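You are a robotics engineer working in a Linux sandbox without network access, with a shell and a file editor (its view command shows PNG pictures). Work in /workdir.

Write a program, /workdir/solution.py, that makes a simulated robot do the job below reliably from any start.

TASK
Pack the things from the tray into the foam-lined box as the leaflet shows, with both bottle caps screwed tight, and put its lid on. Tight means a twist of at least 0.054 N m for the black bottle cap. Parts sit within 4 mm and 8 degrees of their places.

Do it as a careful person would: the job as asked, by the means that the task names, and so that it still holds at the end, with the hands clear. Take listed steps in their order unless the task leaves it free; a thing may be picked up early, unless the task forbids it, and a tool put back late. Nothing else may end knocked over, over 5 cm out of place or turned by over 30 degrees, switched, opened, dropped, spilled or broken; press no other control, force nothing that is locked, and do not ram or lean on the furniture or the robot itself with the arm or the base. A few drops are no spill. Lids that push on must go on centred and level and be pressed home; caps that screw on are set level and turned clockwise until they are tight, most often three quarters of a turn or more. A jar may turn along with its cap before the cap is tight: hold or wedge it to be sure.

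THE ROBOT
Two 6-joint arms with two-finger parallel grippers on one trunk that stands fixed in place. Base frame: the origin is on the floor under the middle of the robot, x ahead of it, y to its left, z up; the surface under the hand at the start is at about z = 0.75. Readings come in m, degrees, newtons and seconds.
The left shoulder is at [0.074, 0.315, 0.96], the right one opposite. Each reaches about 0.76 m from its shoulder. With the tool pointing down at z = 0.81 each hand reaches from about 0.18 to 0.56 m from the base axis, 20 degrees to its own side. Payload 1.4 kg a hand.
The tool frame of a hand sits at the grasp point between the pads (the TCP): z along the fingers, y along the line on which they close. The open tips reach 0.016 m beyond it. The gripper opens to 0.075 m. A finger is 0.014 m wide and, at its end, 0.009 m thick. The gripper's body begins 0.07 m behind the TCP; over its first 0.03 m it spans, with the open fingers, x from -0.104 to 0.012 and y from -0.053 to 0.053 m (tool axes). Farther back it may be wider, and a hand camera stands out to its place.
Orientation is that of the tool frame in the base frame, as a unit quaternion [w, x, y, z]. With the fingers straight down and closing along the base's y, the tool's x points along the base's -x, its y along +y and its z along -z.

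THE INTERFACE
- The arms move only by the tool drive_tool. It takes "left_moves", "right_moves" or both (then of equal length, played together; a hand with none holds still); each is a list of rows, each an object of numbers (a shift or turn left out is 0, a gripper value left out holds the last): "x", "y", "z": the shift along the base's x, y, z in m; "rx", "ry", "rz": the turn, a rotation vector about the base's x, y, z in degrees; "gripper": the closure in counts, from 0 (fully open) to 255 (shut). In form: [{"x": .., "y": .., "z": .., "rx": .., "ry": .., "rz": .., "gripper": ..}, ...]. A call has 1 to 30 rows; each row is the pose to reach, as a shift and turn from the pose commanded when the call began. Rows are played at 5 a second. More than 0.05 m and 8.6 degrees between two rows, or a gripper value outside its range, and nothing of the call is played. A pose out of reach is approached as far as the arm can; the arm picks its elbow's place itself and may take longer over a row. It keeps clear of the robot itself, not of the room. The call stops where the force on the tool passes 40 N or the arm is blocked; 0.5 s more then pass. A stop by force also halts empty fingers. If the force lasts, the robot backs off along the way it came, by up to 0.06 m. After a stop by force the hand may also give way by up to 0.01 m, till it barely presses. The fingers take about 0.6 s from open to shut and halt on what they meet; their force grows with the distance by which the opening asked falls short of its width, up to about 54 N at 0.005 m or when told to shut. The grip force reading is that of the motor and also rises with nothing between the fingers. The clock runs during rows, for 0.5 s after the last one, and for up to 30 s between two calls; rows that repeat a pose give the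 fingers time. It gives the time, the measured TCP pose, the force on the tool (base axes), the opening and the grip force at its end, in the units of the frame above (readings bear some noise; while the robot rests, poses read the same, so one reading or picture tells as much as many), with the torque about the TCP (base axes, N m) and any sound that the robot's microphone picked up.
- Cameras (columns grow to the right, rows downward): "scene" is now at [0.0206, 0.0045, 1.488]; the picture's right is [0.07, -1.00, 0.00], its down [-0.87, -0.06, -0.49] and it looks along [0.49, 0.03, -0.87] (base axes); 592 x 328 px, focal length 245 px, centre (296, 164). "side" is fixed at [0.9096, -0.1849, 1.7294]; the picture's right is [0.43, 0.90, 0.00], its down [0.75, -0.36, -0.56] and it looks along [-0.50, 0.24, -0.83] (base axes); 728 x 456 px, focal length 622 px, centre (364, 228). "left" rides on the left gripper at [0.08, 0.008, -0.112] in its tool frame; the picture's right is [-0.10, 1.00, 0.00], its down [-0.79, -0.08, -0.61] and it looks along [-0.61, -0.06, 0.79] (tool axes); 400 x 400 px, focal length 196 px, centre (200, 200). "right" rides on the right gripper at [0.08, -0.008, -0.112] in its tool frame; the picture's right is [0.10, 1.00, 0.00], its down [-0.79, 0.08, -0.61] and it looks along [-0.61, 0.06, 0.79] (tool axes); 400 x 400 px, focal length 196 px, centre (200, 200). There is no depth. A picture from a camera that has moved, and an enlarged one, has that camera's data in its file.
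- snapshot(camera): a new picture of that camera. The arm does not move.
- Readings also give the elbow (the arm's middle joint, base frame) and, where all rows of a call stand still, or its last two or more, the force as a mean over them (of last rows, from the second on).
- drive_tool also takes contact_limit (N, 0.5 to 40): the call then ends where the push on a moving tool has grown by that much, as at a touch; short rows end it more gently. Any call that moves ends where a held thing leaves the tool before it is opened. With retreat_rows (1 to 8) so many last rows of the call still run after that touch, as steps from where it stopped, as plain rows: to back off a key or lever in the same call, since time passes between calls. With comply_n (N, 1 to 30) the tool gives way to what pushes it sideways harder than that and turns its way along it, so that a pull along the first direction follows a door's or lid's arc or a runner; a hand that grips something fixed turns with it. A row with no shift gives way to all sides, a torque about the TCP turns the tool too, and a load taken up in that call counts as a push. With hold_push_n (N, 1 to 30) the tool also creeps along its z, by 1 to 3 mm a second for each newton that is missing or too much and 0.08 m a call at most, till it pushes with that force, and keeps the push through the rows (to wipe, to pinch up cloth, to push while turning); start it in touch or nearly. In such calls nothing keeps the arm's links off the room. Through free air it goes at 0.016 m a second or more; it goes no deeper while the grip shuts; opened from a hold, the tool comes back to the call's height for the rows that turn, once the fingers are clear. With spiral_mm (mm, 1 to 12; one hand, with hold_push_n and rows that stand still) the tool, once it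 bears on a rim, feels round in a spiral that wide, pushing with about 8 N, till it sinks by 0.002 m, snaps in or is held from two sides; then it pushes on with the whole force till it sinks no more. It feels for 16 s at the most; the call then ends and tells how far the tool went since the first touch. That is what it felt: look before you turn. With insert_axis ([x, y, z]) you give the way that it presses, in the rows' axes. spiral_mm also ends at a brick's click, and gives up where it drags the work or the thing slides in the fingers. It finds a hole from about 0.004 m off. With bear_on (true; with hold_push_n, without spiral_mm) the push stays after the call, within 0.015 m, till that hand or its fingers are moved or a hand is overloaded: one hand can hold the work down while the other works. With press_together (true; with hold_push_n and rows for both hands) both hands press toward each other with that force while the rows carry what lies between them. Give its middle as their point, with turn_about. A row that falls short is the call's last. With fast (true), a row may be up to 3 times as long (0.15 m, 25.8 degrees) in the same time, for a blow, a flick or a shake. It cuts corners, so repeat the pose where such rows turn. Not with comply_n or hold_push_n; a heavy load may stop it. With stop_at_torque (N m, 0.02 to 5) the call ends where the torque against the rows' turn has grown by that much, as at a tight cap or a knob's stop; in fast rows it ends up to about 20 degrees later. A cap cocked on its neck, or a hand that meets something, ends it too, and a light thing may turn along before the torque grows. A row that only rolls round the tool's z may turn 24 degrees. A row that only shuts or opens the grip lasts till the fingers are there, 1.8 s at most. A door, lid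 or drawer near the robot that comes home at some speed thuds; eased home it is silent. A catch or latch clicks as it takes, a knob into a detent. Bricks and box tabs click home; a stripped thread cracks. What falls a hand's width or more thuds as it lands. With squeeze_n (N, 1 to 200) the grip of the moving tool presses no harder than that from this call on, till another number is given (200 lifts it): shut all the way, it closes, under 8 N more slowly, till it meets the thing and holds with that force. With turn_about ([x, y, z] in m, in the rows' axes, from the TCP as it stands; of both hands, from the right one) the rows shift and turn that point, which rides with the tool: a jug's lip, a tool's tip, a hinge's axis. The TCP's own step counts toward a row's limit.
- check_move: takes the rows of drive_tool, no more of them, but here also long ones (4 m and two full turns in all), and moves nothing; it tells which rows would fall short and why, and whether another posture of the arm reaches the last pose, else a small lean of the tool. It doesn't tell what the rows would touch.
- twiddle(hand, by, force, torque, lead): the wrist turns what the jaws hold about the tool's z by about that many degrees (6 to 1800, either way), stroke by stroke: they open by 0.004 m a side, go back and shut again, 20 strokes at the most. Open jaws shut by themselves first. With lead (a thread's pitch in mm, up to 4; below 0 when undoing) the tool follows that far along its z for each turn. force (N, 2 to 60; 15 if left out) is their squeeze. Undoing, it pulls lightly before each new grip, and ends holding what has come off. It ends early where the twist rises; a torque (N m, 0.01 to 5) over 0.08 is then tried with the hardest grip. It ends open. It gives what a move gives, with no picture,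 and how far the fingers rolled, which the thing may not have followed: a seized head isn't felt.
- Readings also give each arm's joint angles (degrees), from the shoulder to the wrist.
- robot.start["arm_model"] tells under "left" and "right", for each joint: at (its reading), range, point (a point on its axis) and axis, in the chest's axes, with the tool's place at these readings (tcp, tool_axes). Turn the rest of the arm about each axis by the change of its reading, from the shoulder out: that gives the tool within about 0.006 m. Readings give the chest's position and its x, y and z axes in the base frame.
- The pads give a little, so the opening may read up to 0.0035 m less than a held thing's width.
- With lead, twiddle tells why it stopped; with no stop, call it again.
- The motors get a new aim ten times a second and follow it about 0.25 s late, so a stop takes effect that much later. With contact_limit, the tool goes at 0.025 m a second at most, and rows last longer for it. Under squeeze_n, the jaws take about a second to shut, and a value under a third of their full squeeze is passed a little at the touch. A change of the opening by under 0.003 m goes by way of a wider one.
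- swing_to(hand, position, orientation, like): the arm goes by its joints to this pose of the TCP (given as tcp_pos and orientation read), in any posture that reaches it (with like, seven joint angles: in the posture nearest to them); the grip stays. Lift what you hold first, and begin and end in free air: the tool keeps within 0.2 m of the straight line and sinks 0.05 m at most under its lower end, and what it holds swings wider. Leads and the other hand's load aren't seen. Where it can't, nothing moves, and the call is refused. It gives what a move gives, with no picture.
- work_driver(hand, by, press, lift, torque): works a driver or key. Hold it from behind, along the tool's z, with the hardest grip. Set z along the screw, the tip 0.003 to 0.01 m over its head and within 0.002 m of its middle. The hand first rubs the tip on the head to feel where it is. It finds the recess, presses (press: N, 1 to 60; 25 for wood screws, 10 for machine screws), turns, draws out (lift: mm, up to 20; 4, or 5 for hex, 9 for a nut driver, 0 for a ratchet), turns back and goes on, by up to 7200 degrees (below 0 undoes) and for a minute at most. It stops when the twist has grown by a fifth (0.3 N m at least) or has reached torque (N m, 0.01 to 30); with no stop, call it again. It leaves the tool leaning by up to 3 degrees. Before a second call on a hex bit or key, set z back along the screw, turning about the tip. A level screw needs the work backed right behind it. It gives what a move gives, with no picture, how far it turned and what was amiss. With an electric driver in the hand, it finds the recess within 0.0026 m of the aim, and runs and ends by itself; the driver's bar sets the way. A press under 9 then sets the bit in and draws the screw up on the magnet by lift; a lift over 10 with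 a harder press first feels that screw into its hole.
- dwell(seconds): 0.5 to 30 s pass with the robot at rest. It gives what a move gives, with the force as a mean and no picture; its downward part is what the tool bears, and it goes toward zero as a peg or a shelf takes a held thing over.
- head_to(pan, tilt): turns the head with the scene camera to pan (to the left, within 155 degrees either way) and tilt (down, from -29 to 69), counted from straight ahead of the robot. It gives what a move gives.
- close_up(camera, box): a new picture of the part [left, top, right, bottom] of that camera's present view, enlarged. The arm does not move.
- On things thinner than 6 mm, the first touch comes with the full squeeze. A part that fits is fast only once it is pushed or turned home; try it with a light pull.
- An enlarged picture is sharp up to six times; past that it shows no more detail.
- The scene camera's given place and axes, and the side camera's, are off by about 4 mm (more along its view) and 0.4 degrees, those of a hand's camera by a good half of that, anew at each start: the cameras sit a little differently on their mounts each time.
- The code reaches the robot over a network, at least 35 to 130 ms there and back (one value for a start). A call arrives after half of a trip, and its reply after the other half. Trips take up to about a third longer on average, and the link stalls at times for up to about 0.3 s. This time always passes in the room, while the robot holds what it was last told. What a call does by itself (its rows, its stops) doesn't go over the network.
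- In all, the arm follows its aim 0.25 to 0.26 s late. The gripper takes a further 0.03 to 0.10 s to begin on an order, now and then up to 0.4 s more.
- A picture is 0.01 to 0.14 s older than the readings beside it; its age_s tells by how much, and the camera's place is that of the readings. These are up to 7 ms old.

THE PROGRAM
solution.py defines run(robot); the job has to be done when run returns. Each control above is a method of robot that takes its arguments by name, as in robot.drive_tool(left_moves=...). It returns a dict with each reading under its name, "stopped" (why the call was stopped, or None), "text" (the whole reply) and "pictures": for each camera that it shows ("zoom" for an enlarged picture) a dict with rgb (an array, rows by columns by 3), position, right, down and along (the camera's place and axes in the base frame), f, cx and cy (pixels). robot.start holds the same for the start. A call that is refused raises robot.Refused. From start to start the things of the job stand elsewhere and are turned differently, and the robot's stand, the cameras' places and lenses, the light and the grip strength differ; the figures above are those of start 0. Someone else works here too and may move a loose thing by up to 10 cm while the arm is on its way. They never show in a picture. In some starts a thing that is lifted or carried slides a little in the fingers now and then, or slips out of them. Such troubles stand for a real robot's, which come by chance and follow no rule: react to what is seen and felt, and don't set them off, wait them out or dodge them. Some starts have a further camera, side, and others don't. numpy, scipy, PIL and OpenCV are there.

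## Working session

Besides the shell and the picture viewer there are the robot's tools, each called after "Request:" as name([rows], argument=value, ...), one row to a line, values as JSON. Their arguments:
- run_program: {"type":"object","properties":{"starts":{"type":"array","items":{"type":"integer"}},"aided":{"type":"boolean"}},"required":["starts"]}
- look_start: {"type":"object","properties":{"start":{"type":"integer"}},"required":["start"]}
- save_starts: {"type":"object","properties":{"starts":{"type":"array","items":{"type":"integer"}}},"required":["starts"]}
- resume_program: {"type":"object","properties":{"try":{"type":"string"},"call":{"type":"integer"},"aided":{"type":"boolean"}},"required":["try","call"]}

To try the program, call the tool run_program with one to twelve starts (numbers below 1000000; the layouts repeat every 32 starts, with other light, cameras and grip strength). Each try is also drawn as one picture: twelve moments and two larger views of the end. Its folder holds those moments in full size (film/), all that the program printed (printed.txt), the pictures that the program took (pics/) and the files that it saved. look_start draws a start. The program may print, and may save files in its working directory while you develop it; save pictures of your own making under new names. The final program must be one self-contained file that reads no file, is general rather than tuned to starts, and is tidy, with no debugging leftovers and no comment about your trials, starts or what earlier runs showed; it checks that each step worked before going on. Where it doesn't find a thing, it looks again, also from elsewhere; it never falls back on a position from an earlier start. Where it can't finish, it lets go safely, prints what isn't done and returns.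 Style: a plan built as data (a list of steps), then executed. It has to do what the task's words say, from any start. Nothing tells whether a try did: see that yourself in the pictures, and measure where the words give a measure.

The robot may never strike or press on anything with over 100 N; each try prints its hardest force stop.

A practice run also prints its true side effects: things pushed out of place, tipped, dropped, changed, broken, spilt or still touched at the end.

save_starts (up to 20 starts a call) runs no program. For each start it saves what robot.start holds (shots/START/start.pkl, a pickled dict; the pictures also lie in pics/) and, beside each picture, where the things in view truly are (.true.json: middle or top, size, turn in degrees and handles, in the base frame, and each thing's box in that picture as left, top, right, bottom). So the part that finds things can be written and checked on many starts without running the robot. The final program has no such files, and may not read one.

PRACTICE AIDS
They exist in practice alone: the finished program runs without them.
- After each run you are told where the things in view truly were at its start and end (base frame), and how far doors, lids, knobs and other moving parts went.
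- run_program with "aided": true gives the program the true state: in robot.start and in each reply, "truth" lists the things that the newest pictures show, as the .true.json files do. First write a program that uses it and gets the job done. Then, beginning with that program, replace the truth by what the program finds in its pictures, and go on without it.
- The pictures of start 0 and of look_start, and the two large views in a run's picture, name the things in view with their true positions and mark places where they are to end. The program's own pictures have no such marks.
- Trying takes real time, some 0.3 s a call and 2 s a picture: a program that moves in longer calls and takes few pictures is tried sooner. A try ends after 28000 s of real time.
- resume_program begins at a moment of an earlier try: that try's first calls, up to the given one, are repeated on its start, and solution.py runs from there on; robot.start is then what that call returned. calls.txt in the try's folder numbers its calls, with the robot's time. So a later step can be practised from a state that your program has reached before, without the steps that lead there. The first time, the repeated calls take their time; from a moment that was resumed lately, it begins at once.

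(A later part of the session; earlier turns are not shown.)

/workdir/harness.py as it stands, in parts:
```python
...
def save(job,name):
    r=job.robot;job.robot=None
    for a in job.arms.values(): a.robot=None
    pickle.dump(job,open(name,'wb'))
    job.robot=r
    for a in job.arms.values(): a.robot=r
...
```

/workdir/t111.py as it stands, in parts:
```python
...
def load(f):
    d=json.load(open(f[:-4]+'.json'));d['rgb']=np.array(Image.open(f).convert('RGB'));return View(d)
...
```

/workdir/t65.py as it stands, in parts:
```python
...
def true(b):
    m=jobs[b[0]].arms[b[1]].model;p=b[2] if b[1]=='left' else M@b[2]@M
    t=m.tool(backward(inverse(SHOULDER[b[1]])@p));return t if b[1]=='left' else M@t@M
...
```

Request:
run_program(starts=[256,257,258,259,260,261,262,263,264,265], aided=false)

```text
start 256: the program ran to its end; ended at 1278 s after 801 calls; force stops 0; side effects: none; picture: runs/044_start256/film.png
truly, at the start (base frame, m): foam-lined travel box middle [0.38, 0.036, 0.795], turned -90.0 degrees; brown bath oil bottle middle [0.295, 0.238, 0.785], turned 89.0 degrees; teal mouthwash bottle middle [0.342, 0.413, 0.785], turned 140.0 degrees; blue travel battery middle [0.573, 0.435, 0.787], turned -90.0 degrees; blue travel battery middle [0.573, 0.295, 0.787], turned -90.0 degrees; pink soap carton middle [0.524, 0.235, 0.782], turned -162.0 degrees; black travel adaptor middle [0.499, 0.549, 0.781], turned 159.0 degrees; white mat heater middle [0.652, 0.357, 0.786], turned -157.0 degrees; orange cube charger middle [0.445, 0.33, 0.782], turned -90.0 degrees; white cable reel middle [0.505, 0.36, 0.784], turned -24.0 degrees; red cable reel middle [0.401, 0.465, 0.784], turned -5.0 degrees; white shower gel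 tube middle [0.354, 0.253, 0.792], turned -157.0 degrees; green hand cream tube middle [0.531, 0.311, 0.792], turned -69.0 degrees; yellow plaster carton middle [0.33, 0.315, 0.779], turned -179.0 degrees; purple cotton bud carton middle [0.489, 0.447, 0.79], turned -107.0 degrees; beige thread carton middle [0.392, 0.378, 0.777], turned -1.0 degrees
truly, at the end (base frame, m): foam-lined travel box middle [0.38, 0.036, 0.795], turned -90.0 degrees; brown bath oil bottle middle [0.326, 0.054, 0.791], turned -90.0 degrees; teal mouthwash bottle middle [0.325, 0.018, 0.791], turned 90.0 degrees; blue travel battery middle [0.442, 0.113, 0.793], turned 90.0 degrees; blue travel battery middle [0.441, -0.041, 0.793], turned -90.0 degrees; pink soap carton middle [0.44, 0.036, 0.788], turned 90.0 degrees; black travel adaptor middle [0.385, 0.135, 0.791], turned 90.0 degrees; white mat heater middle [0.386, 0.069, 0.796], turned 90.0 degrees; orange cube charger middle [0.385, 0.021, 0.788], turned -90.0 degrees; white cable reel middle [0.385, -0.021, 0.79], turned -91.0 degrees; red cable reel middle [0.384, -0.071, 0.79], turned -90.0 degrees; white shower gel tube middle [0.325, 0.094, 0.798], turned 90.0 degrees; green hand cream tube middle [0.325, -0.02, 0.798], turned -90.0 degrees; yellow plaster carton middle [0.327, 0.142, 0.785], turned 89.0 degrees; purple cotton bud carton middle [0.325, -0.053, 0.796], turned 90.0 degrees; beige thread carton middle [0.325, -0.083, 0.783], turned -90.0 degrees
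The box is packed and closed.

start 257: the program ran to its end; ended at 1343 s after 830 calls; force stops 0; side effects: none; picture: runs/044_start257/film.png
truly, at the start (base frame, m): foam-lined travel box middle [0.374, -0.053, 0.795], turned -84.0 degrees; brown bath oil bottle middle [0.545, 0.211, 0.785], turned -87.0 degrees; teal mouthwash bottle middle [0.485, 0.357, 0.785], turned -119.0 degrees; blue travel battery middle [0.519, 0.492, 0.783], turned 7.0 degrees; blue travel battery middle [0.533, 0.15, 0.787], turned -171.0 degrees; pink soap carton middle [0.451, 0.318, 0.782], turned 176.0 degrees; black travel adaptor middle [0.57, 0.374, 0.785], turned 20.0 degrees; white mat heater middle [0.493, 0.24, 0.79], turned -81.0 degrees; orange cube charger middle [0.558, 0.306, 0.782], turned -44.0 degrees; white cable reel middle [0.66, 0.195, 0.78], turned 118.0 degrees; red cable reel middle [0.437, 0.383, 0.784], turned 127.0 degrees; white shower gel tube middle [0.428, 0.268, 0.792], turned -119.0 degrees; green hand cream tube middle [0.35, 0.359, 0.792], turned -116.0 degrees; yellow plaster carton middle [0.553, 0.255, 0.779], turned 172.0 degrees; purple cotton bud carton middle [0.361, 0.229, 0.79], turned 170.0 degrees; beige thread carton middle [0.375, 0.135, 0.777], turned -36.0 degrees
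truly, at the end (base frame, m): foam-lined travel box middle [0.375, -0.053, 0.795], turned -84.0 degrees; teal mouthwash bottle middle [0.322, -0.077, 0.791], turned -83.0 degrees; blue travel battery middle [0.428, 0.03, 0.793], turned -84.0 degrees; blue travel battery middle [0.444, -0.125, 0.793], turned 95.0 degrees; pink soap carton middle [0.435, -0.048, 0.788], turned -85.0 degrees; black travel adaptor middle [0.371, 0.045, 0.791], turned -84.0 degrees; white mat heater middle [0.376, -0.02, 0.796], turned 96.0 degrees; red cable reel middle [0.39, -0.16, 0.79], turned 96.0 degrees; white shower gel tube middle [0.314, -0.001, 0.798], turned 97.0 degrees; green hand cream tube middle [0.326, -0.114, 0.798], turned 96.0 degrees; purple cotton bud carton middle [0.328, -0.148, 0.796], turned 95.0 degrees; travel box lid middle [0.375, -0.053, 0.838], turned 95.0 degrees; black bottle cap middle [0.319, -0.042, 0.822], turned 2.0 degrees; red switch of the socket block middle [0.38, 0.605, 0.778], turned to -12.0 degrees (shut -12.0, open 12.0); grey serving tray middle [0.445, 0.265, 0.756], turned -90.0 degrees
truly, parts that move: red switch of the socket block turns from -12 (shut) to 12 (open) degrees: -12 at the start, -12 to -12 on the way, -12 at the end
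The box is packed and closed.

start 258: the program ran to its end; ended at 2169 s after 1318 calls; force stops 0; side effects: none; picture: runs/044_start258/film.png
truly, at the start (base frame, m): foam-lined travel box middle [0.477, -0.111, 0.795], turned -89.0 degrees; brown bath oil bottle middle [0.528, 0.228, 0.785], turned -78.0 degrees; teal mouthwash bottle middle [0.41, 0.132, 0.785], turned -36.0 degrees; blue travel battery middle [0.673, 0.285, 0.787], turned -90.0 degrees; blue travel battery middle [0.658, 0.123, 0.787], turned -108.0 degrees; pink soap carton middle [0.41, 0.346, 0.782], turned 169.0 degrees; black travel adaptor middle [0.609, 0.31, 0.785], turned -90.0 degrees; white mat heater middle [0.766, 0.169, 0.786], turned -51.0 degrees; orange cube charger middle [0.553, 0.153, 0.782], turned 10.0 degrees; white cable reel middle [0.609, 0.12, 0.784], turned -90.0 degrees; red cable reel middle [0.563, 0.341, 0.784], turned 0.0 degrees; white shower gel tube middle [0.539, 0.297, 0.792], turned 16.0 degrees; green hand cream tube middle [0.599, 0.234, 0.792], turned 66.0 degrees; yellow plaster carton middle [0.488, 0.174, 0.779], turned -121.0 degrees; purple cotton bud carton middle [0.545, 0.115, 0.79], turned -90.0 degrees; beige thread carton middle [0.481, 0.248, 0.777], turned -90.0 degrees
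truly, at the end (base frame, m): foam-lined travel box middle [0.477, -0.111, 0.795], turned -89.0 degrees; brown bath oil bottle middle [0.422, -0.094, 0.791], turned -87.0 degrees; teal mouthwash bottle middle [0.422, -0.131, 0.791], turned -87.0 degrees; blue travel battery middle [0.537, -0.033, 0.793], turned -89.0 degrees; blue travel battery middle [0.54, -0.187, 0.793], turned -89.0 degrees; pink soap carton middle [0.537, -0.11, 0.788], turned 91.0 degrees; black travel adaptor middle [0.48, -0.014, 0.791], turned -89.0 degrees; white mat heater middle [0.482, -0.079, 0.796], turned -89.0 degrees; orange cube charger middle [0.483, -0.127, 0.788], turned 92.0 degrees; white cable reel middle [0.483, -0.17, 0.79], turned -89.0 degrees; red cable reel middle [0.485, -0.218, 0.79], turned -89.0 degrees; white shower gel tube middle [0.422, -0.054, 0.798], turned -88.0 degrees; green hand cream tube middle [0.423, -0.168, 0.798], turned -88.0 degrees; yellow plaster carton middle [0.42, -0.008, 0.785], turned 91.0 degrees; purple cotton bud carton middle [0.424, -0.202, 0.796], turned -89.0 degrees; beige thread carton middle [0.425, -0.232, 0.783], turned -89.0 degrees
Trouble in "screw on the teal bottle's cap": the white tube is not where it was
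Trouble in "pack the soap and the batteries": the white reel is not where it was
The box is packed and closed.

start 259: the program ran to its end; ended at 1650 s after 968 calls; force stops 0; side effects: none; picture: runs/044_start259/film.png
truly, at the start (base frame, m): foam-lined travel box middle [0.433, -0.152, 0.795], turned -90.0 degrees; brown bath oil bottle middle [0.413, 0.141, 0.785], turned 171.0 degrees; teal mouthwash bottle middle [0.626, 0.155, 0.785], turned -15.0 degrees; blue travel battery middle [0.623, 0.235, 0.787], turned -90.0 degrees; blue travel battery middle [0.695, 0.138, 0.783], turned -79.0 degrees; pink soap carton middle [0.466, 0.131, 0.782], turned -30.0 degrees; black travel adaptor middle [0.558, 0.394, 0.781], turned 164.0 degrees; white mat heater middle [0.572, 0.141, 0.79], turned -82.0 degrees; orange cube charger middle [0.62, 0.107, 0.782], turned 68.0 degrees; white cable reel middle [0.53, 0.054, 0.784], turned 149.0 degrees; red cable reel middle [0.564, 0.217, 0.784], turned 48.0 degrees; white shower gel tube middle [0.47, 0.083, 0.792], turned -64.0 degrees; green hand cream tube middle [0.638, 0.032, 0.792], turned 149.0 degrees; yellow plaster carton middle [0.348, 0.141, 0.779], turned 60.0 degrees; purple cotton bud carton middle [0.447, 0.178, 0.79], turned 87.0 degrees; beige thread carton middle [0.41, 0.213, 0.777], turned -162.0 degrees
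truly, at the end (base frame, m): foam-lined travel box middle [0.433, -0.152, 0.795], turned -90.0 degrees; brown bath oil bottle middle [0.379, -0.135, 0.791], turned 91.0 degrees; teal mouthwash bottle middle [0.379, -0.171, 0.791], turned 91.0 degrees; blue travel battery middle [0.494, -0.075, 0.793], turned -90.0 degrees; blue travel battery middle [0.494, -0.229, 0.793], turned 90.0 degrees; pink soap carton middle [0.493, -0.153, 0.788], turned -90.0 degrees; black travel adaptor middle [0.438, -0.054, 0.791], turned 90.0 degrees; white mat heater middle [0.439, -0.119, 0.796], turned -90.0 degrees; orange cube charger middle [0.437, -0.167, 0.788], turned -90.0 degrees; white cable reel middle [0.439, -0.209, 0.79], turned 90.0 degrees; red cable reel middle [0.437, -0.26, 0.79], turned 90.0 degrees; white shower gel tube middle [0.378, -0.095, 0.798], turned -90.0 degrees; green hand cream tube middle [0.378, -0.209, 0.798], turned -90.0 degrees; yellow plaster carton middle [0.377, -0.047, 0.785], turned -90.0 degrees; purple cotton bud carton middle [0.378, -0.242, 0.796], turned 90.0 degrees; beige thread carton middle [0.377, -0.272, 0.783], turned -90.0 degrees
The box is packed and closed.

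start 260: the program ran to its end; ended at 1573 s after 957 calls; force stops 0; side effects: none; picture: runs/044_start260/film.png
truly, at the start (base frame, m): foam-lined travel box middle [0.404, -0.108, 0.795], turned -89.0 degrees; brown bath oil bottle middle [0.404, 0.183, 0.785], turned 94.0 degrees; teal mouthwash bottle middle [0.367, 0.248, 0.785], turned -90.0 degrees; blue travel battery middle [0.623, 0.285, 0.787], turned -90.0 degrees; blue travel battery middle [0.704, 0.18, 0.783], turned -76.0 degrees; pink soap carton middle [0.491, 0.099, 0.782], turned 149.0 degrees; black travel adaptor middle [0.545, 0.289, 0.785], turned -121.0 degrees; white mat heater middle [0.609, 0.185, 0.79], turned 105.0 degrees; orange cube charger middle [0.453, 0.145, 0.782], turned 1.0 degrees; white cable reel middle [0.559, 0.12, 0.784], turned -90.0 degrees; red cable reel middle [0.386, 0.094, 0.784], turned 61.0 degrees; white shower gel tube middle [0.434, 0.097, 0.792], turned 52.0 degrees; green hand cream tube middle [0.444, 0.299, 0.792], turned 124.0 degrees; yellow plaster carton middle [0.367, 0.182, 0.779], turned -90.0 degrees; purple cotton bud carton middle [0.544, 0.211, 0.79], turned -145.0 degrees; beige thread carton middle [0.431, 0.248, 0.777], turned -90.0 degrees
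truly, at the end (base frame, m): foam-lined travel box middle [0.404, -0.108, 0.795], turned -89.0 degrees; brown bath oil bottle middle [0.349, -0.091, 0.791], turned 93.0 degrees; teal mouthwash bottle middle [0.349, -0.127, 0.791], turned 91.0 degrees; blue travel battery middle [0.464, -0.031, 0.793], turned -89.0 degrees; blue travel battery middle [0.466, -0.184, 0.793], turned -89.0 degrees; white mat heater middle [0.408, -0.075, 0.796], turned 91.0 degrees; orange cube charger middle [0.408, -0.124, 0.788], turned 91.0 degrees; yellow plaster carton middle [0.347, -0.004, 0.785], turned -90.0 degrees; purple cotton bud carton middle [0.349, -0.198, 0.796], turned 91.0 degrees; beige thread carton middle [0.35, -0.228, 0.783], turned -89.0 degrees; travel box lid middle [0.404, -0.108, 0.838], turned -90.0 degrees
The box is packed and closed.

start 261: the program ran to its end; ended at 2080 s after 1230 calls; force stops 0; side effects: none; picture: runs/044_start261/film.png
truly, at the start (base frame, m): foam-lined travel box middle [0.493, -0.15, 0.795], turned -95.0 degrees; brown bath oil bottle middle [0.479, 0.133, 0.785], turned -91.0 degrees; teal mouthwash bottle middle [0.549, 0.215, 0.785], turned -5.0 degrees; blue travel battery middle [0.672, 0.233, 0.787], turned -91.0 degrees; blue travel battery middle [0.67, 0.093, 0.787], turned -91.0 degrees; pink soap carton middle [0.601, 0.142, 0.782], turned -84.0 degrees; black travel adaptor middle [0.598, 0.217, 0.785], turned 102.0 degrees; white mat heater middle [0.787, 0.105, 0.786], turned 162.0 degrees; orange cube charger middle [0.434, 0.167, 0.782], turned 87.0 degrees; white cable reel middle [0.6, 0.037, 0.784], turned -19.0 degrees; red cable reel middle [0.498, 0.284, 0.784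], turned -123.0 degrees; white shower gel tube middle [0.45, 0.263, 0.792], turned -104.0 degrees; green hand cream tube middle [0.593, 0.08, 0.792], turned -177.0 degrees; yellow plaster carton middle [0.41, 0.121, 0.779], turned -11.0 degrees; purple cotton bud carton middle [0.438, 0.211, 0.79], turned 63.0 degrees; beige thread carton middle [0.537, 0.067, 0.777], turned -157.0 degrees
truly, at the end (base frame, m): foam-lined travel box middle [0.494, -0.15, 0.795], turned -95.0 degrees; brown bath oil bottle middle [0.441, -0.128, 0.791], turned -95.0 degrees; teal mouthwash bottle middle [0.438, -0.164, 0.791], turned -96.0 degrees; blue travel battery middle [0.561, -0.079, 0.793], turned 85.0 degrees; blue travel battery middle [0.549, -0.232, 0.793], turned 85.0 degrees; pink soap carton middle [0.554, -0.156, 0.788], turned 85.0 degrees; black travel adaptor middle [0.507, -0.054, 0.791], turned 85.0 degrees; white mat heater middle [0.502, -0.119, 0.796], turned -95.0 degrees; orange cube charger middle [0.498, -0.166, 0.788], turned 85.0 degrees; white cable reel middle [0.494, -0.209, 0.79], turned 85.0 degrees; red cable reel middle [0.49, -0.258, 0.79], turned -95.0 degrees; white shower gel tube middle [0.444, -0.087, 0.798], turned 86.0 degrees; green hand cream tube middle [0.434, -0.201, 0.798], turned 85.0 degrees; yellow plaster carton middle [0.448, -0.041, 0.785], turned -94.0 degrees; purple cotton bud carton middle [0.43, -0.235, 0.796], turned -95.0 degrees; travel box lid middle [0.494, -0.149, 0.838], turned -95.0 degrees
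Trouble in "pack the plugs": the fingers did not get round the heater
The box is packed and closed.

start 262: the program ran to its end; ended at 1499 s after 854 calls; force stops 0; side effects: none; picture: runs/044_start262/film.png
truly, at the start (base frame, m): foam-lined travel box middle [0.359, -0.034, 0.795], turned -104.0 degrees; brown bath oil bottle middle [0.332, 0.335, 0.785], turned -121.0 degrees; teal mouthwash bottle middle [0.517, 0.222, 0.785], turned -138.0 degrees; blue travel battery middle [0.511, 0.511, 0.761], turned -178.0 degrees; blue travel battery middle [0.573, 0.245, 0.787], turned -90.0 degrees; pink soap carton middle [0.557, 0.387, 0.782], turned 170.0 degrees; black travel adaptor middle [0.509, 0.41, 0.785], turned -90.0 degrees; white mat heater middle [0.509, 0.315, 0.79], turned -90.0 degrees; orange cube charger middle [0.448, 0.246, 0.782], turned 3.0 degrees; white cable reel middle [0.698, 0.254, 0.78], turned -129.0 degrees; red cable reel middle [0.327, 0.437, 0.784], turned 153.0 degrees; white shower gel tube middle [0.425, 0.351, 0.792], turned 10.0 degrees; green hand cream tube middle [0.575, 0.343, 0.792], turned 25.0 degrees; yellow plaster carton middle [0.4, 0.297, 0.779], turned 80.0 degrees; purple cotton bud carton middle [0.376, 0.408, 0.79], turned -142.0 degrees; beige thread carton middle [0.446, 0.207, 0.777], turned 88.0 degrees
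truly, at the end (base frame, m): foam-lined travel box middle [0.359, -0.034, 0.795], turned -104.0 degrees; brown bath oil bottle middle [0.31, -0.003, 0.791], turned 78.0 degrees; teal mouthwash bottle middle [0.302, -0.038, 0.791], turned 78.0 degrees; blue travel battery middle [0.4, -0.124, 0.793], turned -104.0 degrees; blue travel battery middle [0.437, 0.026, 0.793], turned 76.0 degrees; pink soap carton middle [0.419, -0.049, 0.788], turned 76.0 degrees; black travel adaptor middle [0.388, 0.06, 0.791], turned 76.0 degrees; white mat heater middle [0.373, -0.003, 0.796], turned 76.0 degrees; orange cube charger middle [0.36, -0.05, 0.788], turned -105.0 degrees; white cable reel middle [0.35, -0.092, 0.79], turned 75.0 degrees; red cable reel middle [0.338, -0.139, 0.79], turned 76.0 degrees; white shower gel tube middle [0.32, 0.036, 0.798], turned 76.0 degrees; green hand cream tube middle [0.292, -0.074, 0.798], turned -104.0 degrees; yellow plaster carton middle [0.332, 0.082, 0.785], turned -104.0 degrees; purple cotton bud carton middle [0.283, -0.107, 0.796], turned 76.0 degrees; beige thread carton middle [0.276, -0.136, 0.783], turned 76.0 degrees
The box is packed and closed.

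start 263: the program ran to its end; ended at 1357 s after 881 calls; force stops 0; side effects: none; picture: runs/044_start263/film.png
truly, at the start (base frame, m): foam-lined travel box middle [0.413, -0.06, 0.795], turned -84.0 degrees; brown bath oil bottle middle [0.348, 0.232, 0.785], turned -157.0 degrees; teal mouthwash bottle middle [0.443, 0.21, 0.785], turned -14.0 degrees; blue travel battery middle [0.618, 0.433, 0.783], turned -5.0 degrees; blue travel battery middle [0.623, 0.195, 0.787], turned -90.0 degrees; pink soap carton middle [0.513, 0.279, 0.782], turned 138.0 degrees; black travel adaptor middle [0.587, 0.334, 0.785], turned -8.0 degrees; white mat heater middle [0.71, 0.29, 0.786], turned -68.0 degrees; orange cube charger middle [0.492, 0.214, 0.782], turned 22.0 degrees; white cable reel middle [0.535, 0.166, 0.784], turned 80.0 degrees; red cable reel middle [0.466, 0.341, 0.784], turned 43.0 degrees; white shower gel tube middle [0.538, 0.231, 0.792], turned 106.0 degrees; green hand cream tube middle [0.373, 0.373, 0.792], turned 141.0 degrees; yellow plaster carton middle [0.617, 0.284, 0.779], turned 3.0 degrees; purple cotton bud carton middle [0.575, 0.144, 0.79], turned -18.0 degrees; beige thread carton middle [0.431, 0.298, 0.777], turned -90.0 degrees
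truly, at the end (base frame, m): foam-lined travel box middle [0.413, -0.06, 0.795], turned -84.0 degrees; brown bath oil bottle middle [0.357, -0.048, 0.791], turned 98.0 degrees; teal mouthwash bottle middle [0.361, -0.084, 0.791], turned 97.0 degrees; blue travel battery middle [0.466, 0.023, 0.793], turned -84.0 degrees; blue travel battery middle [0.482, -0.131, 0.793], turned -84.0 degrees; pink soap carton middle [0.474, -0.054, 0.788], turned 96.0 degrees; black travel adaptor middle [0.408, 0.039, 0.791], turned -84.0 degrees; white mat heater middle [0.414, -0.026, 0.796], turned 97.0 degrees; orange cube charger middle [0.42, -0.074, 0.788], turned -84.0 degrees; white cable reel middle [0.425, -0.116, 0.79], turned 96.0 degrees; red cable reel middle [0.43, -0.166, 0.79], turned -84.0 degrees; white shower gel tube middle [0.353, -0.007, 0.798], turned 98.0 degrees; green hand cream tube middle [0.364, -0.12, 0.798], turned 98.0 degrees; yellow plaster carton middle [0.347, 0.04, 0.785], turned 96.0 degrees; purple cotton bud carton middle [0.367, -0.155, 0.796], turned -85.0 degrees; beige thread carton middle [0.37, -0.185, 0.783], turned -84.0 degrees
The box is packed and closed.

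start 264: the program ran to its end; ended at 1255 s after 758 calls; force stops 0; side effects: none; picture: runs/044_start264/film.png
truly, at the start (base frame, m): foam-lined travel box middle [0.384, 0.053, 0.795], turned -88.0 degrees; brown bath oil bottle middle [0.556, 0.44, 0.785], turned -175.0 degrees; teal mouthwash bottle middle [0.315, 0.415, 0.785], turned -62.0 degrees; blue travel battery middle [0.571, 0.565, 0.783], turned 8.0 degrees; blue travel battery middle [0.573, 0.295, 0.787], turned -90.0 degrees; pink soap carton middle [0.475, 0.404, 0.782], turned 176.0 degrees; black travel adaptor middle [0.509, 0.46, 0.785], turned -90.0 degrees; white mat heater middle [0.656, 0.321, 0.786], turned -88.0 degrees; orange cube charger middle [0.526, 0.334, 0.782], turned -168.0 degrees; white cable reel middle [0.669, 0.226, 0.78], turned -10.0 degrees; red cable reel middle [0.442, 0.482, 0.784], turned -160.0 degrees; white shower gel tube middle [0.381, 0.265, 0.792], turned -90.0 degrees; green hand cream tube middle [0.381, 0.465, 0.792], turned -90.0 degrees; yellow plaster carton middle [0.305, 0.349, 0.779], turned -43.0 degrees; purple cotton bud carton middle [0.322, 0.243, 0.79], turned 122.0 degrees; beige thread carton middle [0.403, 0.37, 0.777], turned 20.0 degrees
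truly, at the end (base frame, m): foam-lined travel box middle [0.384, 0.053, 0.795], turned -88.0 degrees; brown bath oil bottle middle [0.329, 0.069, 0.791], turned 92.0 degrees; teal mouthwash bottle middle [0.33, 0.034, 0.791], turned -88.0 degrees; blue travel battery middle [0.448, -0.022, 0.793], turned -88.0 degrees; blue travel battery middle [0.443, 0.132, 0.793], turned 92.0 degrees; pink soap carton middle [0.444, 0.054, 0.788], turned 92.0 degrees; black travel adaptor middle [0.385, 0.151, 0.791], turned -88.0 degrees; white mat heater middle [0.388, 0.087, 0.796], turned 92.0 degrees; orange cube charger middle [0.39, 0.037, 0.788], turned 92.0 degrees; white cable reel middle [0.391, -0.004, 0.79], turned -89.0 degrees; red cable reel middle [0.392, -0.053, 0.79], turned 92.0 degrees; white shower gel tube middle [0.327, 0.11, 0.798], turned -88.0 degrees; green hand cream tube middle [0.331, -0.005, 0.798], turned 92.0 degrees; yellow plaster carton middle [0.326, 0.157, 0.785], turned -88.0 degrees; purple cotton bud carton middle [0.332, -0.038, 0.796], turned 91.0 degrees; beige thread carton middle [0.333, -0.068, 0.783], turned -88.0 degrees
The box is packed and closed.

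start 265: the program ran to its end; ended at 1323 s after 831 calls; force stops 0; side effects: none; picture: runs/044_start265/film.png
truly, at the start (base frame, m): foam-lined travel box middle [0.365, -0.093, 0.795], turned -89.0 degrees; brown bath oil bottle middle [0.424, 0.323, 0.785], turned -6.0 degrees; teal mouthwash bottle middle [0.34, 0.228, 0.785], turned 85.0 degrees; blue travel battery middle [0.573, 0.285, 0.787], turned -90.0 degrees; blue travel battery middle [0.573, 0.145, 0.787], turned -90.0 degrees; pink soap carton middle [0.445, 0.245, 0.782], turned -90.0 degrees; black travel adaptor middle [0.507, 0.291, 0.785], turned -60.0 degrees; white mat heater middle [0.658, 0.112, 0.786], turned -163.0 degrees; orange cube charger middle [0.297, 0.092, 0.782], turned 116.0 degrees; white cable reel middle [0.509, 0.12, 0.784], turned -90.0 degrees; red cable reel middle [0.528, 0.208, 0.784], turned 113.0 degrees; white shower gel tube middle [0.381, 0.115, 0.792], turned -90.0 degrees; green hand cream tube middle [0.476, 0.183, 0.792], turned 133.0 degrees; yellow plaster carton middle [0.332, 0.153, 0.779], turned 51.0 degrees; purple cotton bud carton middle [0.469, 0.127, 0.79], turned 32.0 degrees; beige thread carton middle [0.298, 0.345, 0.777], turned 153.0 degrees
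truly, at the end (base frame, m): foam-lined travel box middle [0.365, -0.093, 0.795], turned -89.0 degrees; brown bath oil bottle middle [0.31, -0.076, 0.791], turned -87.0 degrees; teal mouthwash bottle middle [0.311, -0.112, 0.791], turned 90.0 degrees; blue travel battery middle [0.425, -0.015, 0.793], turned 91.0 degrees; blue travel battery middle [0.428, -0.169, 0.793], turned -89.0 degrees; pink soap carton middle [0.426, -0.093, 0.788], turned -89.0 degrees; black travel adaptor middle [0.369, 0.006, 0.791], turned -89.0 degrees; white cable reel middle [0.372, -0.151, 0.79], turned -89.0 degrees; red cable reel middle [0.371, -0.2, 0.79], turned 91.0 degrees; white shower gel tube middle [0.31, -0.036, 0.798], turned -89.0 degrees; green hand cream tube middle [0.312, -0.149, 0.798], turned 92.0 degrees; yellow plaster carton middle [0.309, 0.012, 0.785], turned 91.0 degrees; purple cotton bud carton middle [0.312, -0.184, 0.796], turned -90.0 degrees; beige thread carton middle [0.312, -0.212, 0.783], turned 91.0 degrees; travel box lid middle [0.365, -0.092, 0.838], turned -89.0 degrees; black bottle cap middle [0.311, -0.112, 0.822], turned 143.0 degrees
The box is packed and closed.
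```

```bash
cd /workdir && cat chk.py chk2.py && python chk.py 044 && python chk2.py 044 257 260 261 265; ls -la v/ends.png v/opens.png; python - <<'E'
import json,glob,collections
c=collections.Counter()
for f in glob.glob('shots/*/pics/*.true.json')[:200]:
    d=json.load(open(f))
    items=d if isinstance(d,list) else d.get('things',d)
    try:
        n=[i['name'] for i in items if 'cap' in i['name']]
    except Exception as e:
        print(f,type(d),str(d)[:300]); break
    c[tuple(sorted(n))]+=1
print(c)
E
```

```text
import sys,glob,os,json,re,numpy as np,cv2
from PIL import Image
run=sys.argv[1];dirs=sorted(glob.glob(f'runs/{run}_start*'))
ends=[];opens=[]
for d in dirs:
    film=np.array(Image.open(d+'/film.png').convert('RGB'))
    e=cv2.resize(film[620:980,:640],(533,300),interpolation=cv2.INTER_AREA)
    cv2.putText(e,d[-3:],(5,25),0,.8,(255,255,0),2);ends.append(e)
    fs=sorted((f for f in glob.glob(d+'/pics/*.png')),key=lambda f:int(os.path.basename(f).split('_')[0]))
    names=''.join('R' if f.endswith('_right.png') else 'L' if f.endswith('_left.png') else 'z' for f in fs)
    print(d,names[-45:])
while len(ends)%3: ends.append(0*ends[0])
Image.fromarray(np.vstack([np.hstack(ends[i:i+3]) for i in range(0,len(ends),3)])).save('v/ends.png')
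import sys,glob,os,json,re,numpy as np,cv2
from PIL import Image
run=sys.argv[1];want=sys.argv[2:]
dirs=[d for d in sorted(glob.glob(f'runs/{run}_start*')) if not want or d.split('start')[1] in want]
rows=[]
for d in dirs:
    fs=sorted((f for f in glob.glob(d+'/pics/*.png')),key=lambda f:int(os.path.basename(f).split('_')[0]))
    names=''.join('R' if f.endswith('_right.png') else 'L' if f.endswith('_left.png') else 'z' for f in fs)
    m=list(re.finditer('RRRRzR',names))[-1]
    row=[]
    for f in fs[m.start():m.start()+4][:2]:
        im=cv2.resize(np.array(Image.open(f).convert('RGB')),(800,800),interpolation=cv2.INTER_CUBIC)[:600]
        cv2.putText(im,d[-3:],(5,25),0,.8,(255,255,0),2);row.append(im)
    rows.append(np.hstack(row))
Image.fromarray(np.vstack(rows)).save('v/opens.png')
runs/044_start256 zzLzzzzLzzRzzzzzzzLzzzzzzzLzzzzzzRRRRzRzzzzzz
runs/044_start257 zzzzzzzzzzLzzzzzzzLzzzzzzzzzzzzRRRRRRzRzzzzzz
runs/044_start258 zzzRzzzzRzzzzzzzLzzzzzzzLzzzzzzzzRRRRzRzzzzzz
runs/044_start259 zRzzzzzzzzLzzzzzzzLzzzzLzzRzzzzzzRRRRzRzzzzzz
runs/044_start260 LzzzzLzzRzzzzzzzLzzzzzzzzzLzzzzzzRRRRzRzzzzzz
runs/044_start261 zzRzzzzzzzLzzzzzzzLzzzzLzzRzzzzzzRRRRzRzzzzzz
runs/044_start262 zzLzzzzLzzRzzzzzzzLzzzzzzzLzzzzzzRRRRzRzzzzzz
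runs/044_start263 zzRzzzzzzzLzzzzLzzLzzzzzzzLzzzzzzRRRRzRzzzzzz
runs/044_start264 LzzzzLzzRzzzzzzzLzzzzzzzLzzzzzzzzRRRRzRzzzzzz
runs/044_start265 zzLzzzzLzzRzzzzzzzLzzzzzzzLzzzzzzRRRRzRzzzzzz
-rw-r--r-- 1 agent agent 2034512 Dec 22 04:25 v/ends.png
-rw-r--r-- 1 agent agent 3938493 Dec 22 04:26 v/opens.png
Counter({(): 128})
```

View /workdir/v/ends.png

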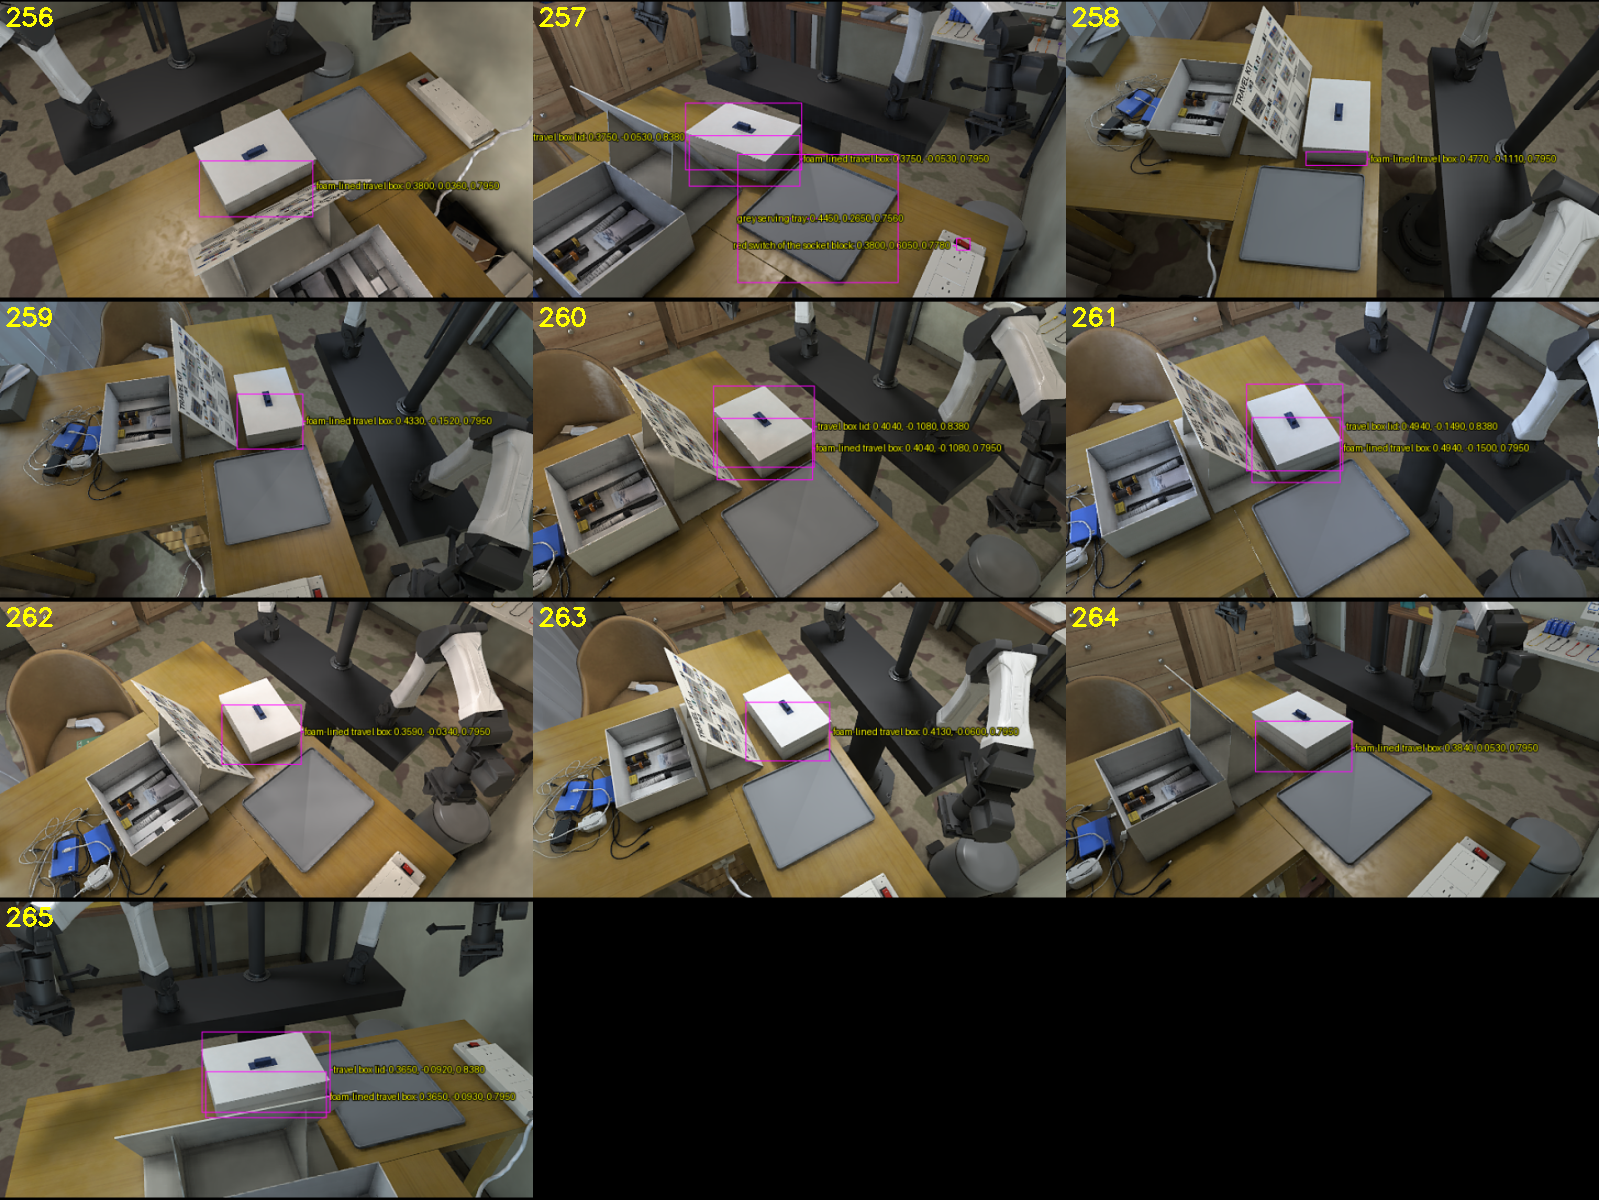

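View /workdir/v/opens.png

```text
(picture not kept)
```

```bash
cd /workdir && cat chk3.py; python - <<'E'
import glob,os,re,numpy as np,cv2
from PIL import Image
ims=[]
for s in (256,258,259,262,263,264):
    d=f'runs/044_start{s}'
    fs=sorted((f for f in glob.glob(d+'/pics/*.png')),key=lambda f:int(os.path.basename(f).split('_')[0]))
    names=''.join('R' if f.endswith('_right.png') else 'L' if f.endswith('_left.png') else 'z' for f in fs)
    m=list(re.finditer('RRRRzR',names))[-1]
    im=cv2.resize(np.array(Image.open(fs[m.start()]).convert('RGB')),(800,800),interpolation=cv2.INTER_CUBIC)[:600]
    cv2.putText(im,str(s),(5,25),0,.8,(255,255,0),2);ims.append(im)
Image.fromarray(np.vstack([np.hstack(ims[i:i+2]) for i in (0,2,4)])).save('v/opens.png')
E
for s in 256 257 258 259 260 261 262 263 264 265; do echo == $s; ls runs/044_start$s | tr '\n' ' '; echo; grep -c stop_at_torque runs/044_start$s/calls.txt; done; grep -n "stop_at_torque" runs/044_start256/calls.txt | cut -c1-400
```

```text
import sys,glob,os,json,re,numpy as np,cv2
from PIL import Image
def pics(d):
    fs=sorted((f for f in glob.glob(d+'/pics/*.png')),key=lambda f:int(os.path.basename(f).split('_')[0]))
    return fs,''.join('R' if f.endswith('_right.png') else 'L' if f.endswith('_left.png') else 'z' if 'zoom' in f else 's' for f in fs)
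def sheet(fs,size=300,cols=5):
    ims=[]
    for f in fs:
        im=cv2.resize(np.array(Image.open(f).convert('RGB')),(size,size),interpolation=cv2.INTER_AREA)
        cv2.putText(im,f.split('start')[1].replace('/pics/',' ')[:-4],(5,18),0,.55,(255,255,0),2);ims.append(im)
    while len(ims)%cols: ims.append(0*ims[0])
    Image.fromarray(np.vstack([np.hstack(ims[i:i+cols]) for i in range(0,len(ims),cols)])).save('v/a.png')
if __name__=='__main__':
    for d in sys.argv[1:]:
        fs,n=pics('runs/'+d);print(d,[(m.start(),m.end()-m.start()) for m in re.finditer('[LR]{5,}',n)])
== 256
calls.txt film film.png pics printed.txt solution.py 
0
== 257
calls.txt film film.png pics printed.txt solution.py 
0
== 258
calls.txt film film.png pics printed.txt solution.py 
0
== 259
calls.txt film film.png pics printed.txt solution.py 
0
== 260
calls.txt film film.png pics printed.txt solution.py 
0
== 261
calls.txt film film.png pics printed.txt solution.py 
0
== 262
calls.txt film film.png pics printed.txt solution.py 
0
== 263
calls.txt film film.png pics printed.txt solution.py 
0
== 264
calls.txt film film.png pics printed.txt solution.py 
0
== 265
calls.txt film film.png pics printed.txt solution.py 
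0
```

View /workdir/v/opens.png

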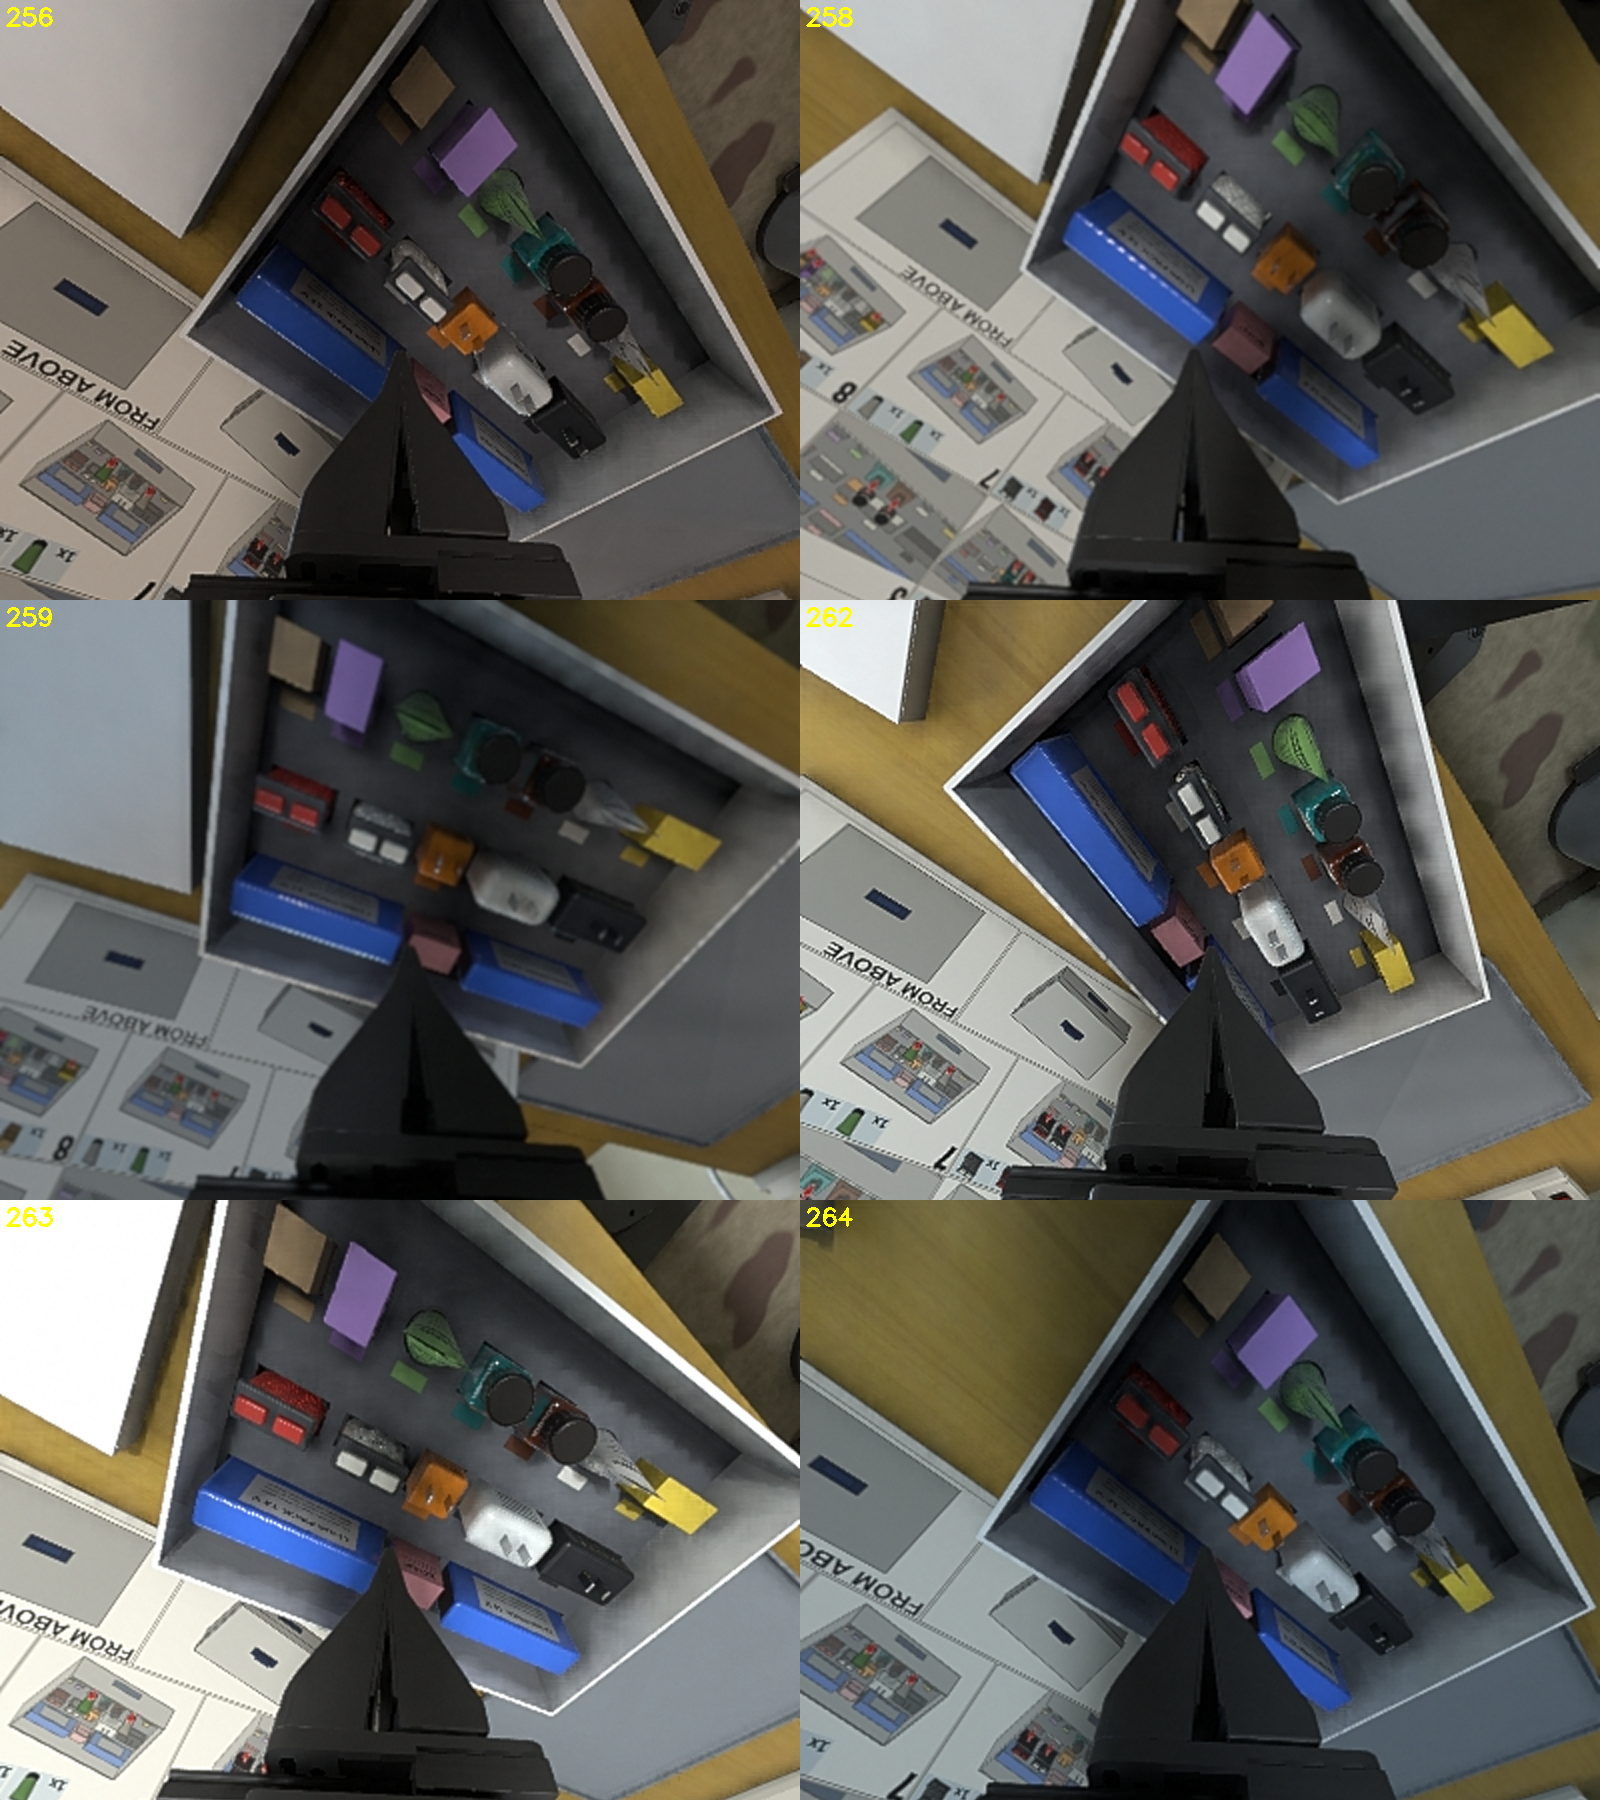

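```bash
cd /workdir && head -5 runs/044_start258/calls.txt | cut -c1-300; python chk3.py 044_start258 044_start261; grep -n "def tighten" -A48 solution.py | head -120; for s in 256 257 258 259 260 261 262 263 264 265; do echo -n "$s: "; grep -c twiddle runs/044_start$s/calls.txt; done
```

```text
1 3.3 s drive_tool
2 7.4 s drive_tool
3 7.5 s snapshot
4 7.7 s snapshot
5 14.8 s drive_tool
044_start258 [(6, 10), (17, 10), (28, 17), (73, 20), (191, 18)]
044_start261 [(6, 10), (17, 10), (28, 15), (217, 18)]
256: 0
257: 0
258: 0
259: 0
260: 0
261: 0
262: 0
263: 0
264: 0
265: 0
```

```bash
cd /workdir && grep -n "is not where it was\|did not get round" -B14 -A4 solution.py | sed -n 1,150p
```

```text
18-from scipy.spatial.transform import Rotation
19-
20-MM = 1e-3
21-DEG = np.pi / 180
22-X, Y, Z = 0, 1, 2
23-UP = np.array([0, 0, 1])
24-TABLE_Z = 0.75
25-
26-
27-class Trouble(Exception):
28-    """A step did not work."""
29-
30-
31-class Lost(Trouble):
32:    """Something is not where it was."""
33-
34-
35-# ---------------------------------------------------------------- poses (4 x 4 matrices)
36-
--
1602-
1603-    def box_edges(self, spacing):
1604-        return box_shape(frozenset(part.place for part in self.parts), spacing)
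1605-
1606-    def move_box(self, pose):
1607-        for part in self.parts:
1608-            if part.place:
1609-                part.pose = pose @ inverse(self.box) @ part.pose
1610-        self.box = pose
1611-
1612-    def fit_box(self, views, near, sigma):
1613-        """The box's pose as it shows round a pose near which the hand is to work."""
1614-        found = fit(self.box_edges(3), self.box, views, lever(inverse(self.box) @ near) @ sigma, self.blockers()[1:])
1615-        if found.count > 25 and found.support < 0.6:
1616:            raise Lost('the box is not where it was')
1617-        return found.pose
1618-
1619-    def check_box(self, views, near, sigma):
1620-        self.move_box(self.fit_box(views, near, sigma))
--
1770-        """Fits a resting part in some views, given how far off its pose may be."""
1771-        return fit(part.shape, part.pose, views, part.doubt(turns_deg, shifts_mm), self.blockers(part))
1772-
1773-    def glance(self, part, views):
1774-        return refine(part.shape, part.pose, views, part.doubt((0.3, 0.3, 1.5), (2, 2, 1)), 2 * MM, self.blockers(part))
1775-
1776-    def sight(self, arm, part, turns_deg, shifts_mm, border=0.01):
1777-        """Looks at a part where it rests and brings its pose up to date, unless it is hidden."""
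1778-        view = arm.look(part.corners, border)
1779-        found = self.locate(part, [view], turns_deg, shifts_mm)
1780-        if found.support > 0.36 and found.count > 15:
1781-            part.pose = found.pose
1782-        elif found.count > 30:
1783-            self.forget(part)
1784:            raise Lost(f'the {part.kind} is not where it was')
1785-
1786-    def forget(self, part):
1787-        """Leaves a part to be sought anew."""
1788-        if part is not self.lid and not part.place:
1789-            self.parts.remove(part)
1790-
1791-    def check_around(self, arm):
1792-        """Makes sure that the things under a hand, which it must keep clear of, have not been moved."""
1793-        view = arm.look()
1794-        found = refine(self.box_edges(4), self.box, [view], spread(0.5, 3), 3 * MM, self.blockers()[1:])
1795-        if found.count > 100 and found.support < 0.4:
1796:            raise Lost('the box is not where it was')
1797-        for part in self.loose():
1798-            if np.linalg.norm(part.pose[:2, 3] - arm.tool[:2, 3]) < 0.2:
1799-                found = self.glance(part, [view])
1800-                if found.count > 25 and found.support < 0.45:
1801-                    found = self.locate(part, [arm.look(part.corners, 0.02)], (0.5, 0.5, 3), (3, 3, 2))
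1802-                    if found.count > 40 and found.support > 0.62:
1803-                        part.pose = found.pose
1804-                    elif found.count > 25 and found.support < 0.33:
1805-                        self.forget(part)
1806:                        raise Lost(f'the {part.kind} is not where it was')
1807-
1808-
1809-# ---------------------------------------------------------------- carrying parts
1810-
--
2037-                raise Trouble(f'the {arm.side} hand does not get where it is sent')
2038-
2039-    def reach_round(self, arm, part, grasp, width):
2040-        """Brings the open fingers round a part, looking at it on the way down."""
2041-        self.hover(arm, part.pose @ grasp, width + 2 * FINGER_GAP)
2042-        self.sight(arm, part, (0.3, 0.3, 3), (4, 4, 1), 0.02)
2043-        self.check_around(arm)
2044-        arm.column(part.pose @ grasp, 0.03)
2045-        arm.settle(arm.above(part.pose @ grasp, 0.03), 0.002)
2046-        self.sight(arm, part, (0.3, 0.3, 1), (1, 1, 0.7))
2047-        tool = part.pose @ grasp
2048-        arm.column(tool, 0, 0.01, gain=0)
2049-        if arm.tool[Z, 3] > tool[Z, 3] + 0.007 or not arm.settle(tool, 0.0015):
2050-            arm.mishaps.append(tool)
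2051:            raise Trouble(f'the fingers did not get round the {part.kind}')
2052-
2053-    def push(self, part, push):
2054-        """Pushes a part along, and finds it anew."""
2055-        arm = push.arm
```

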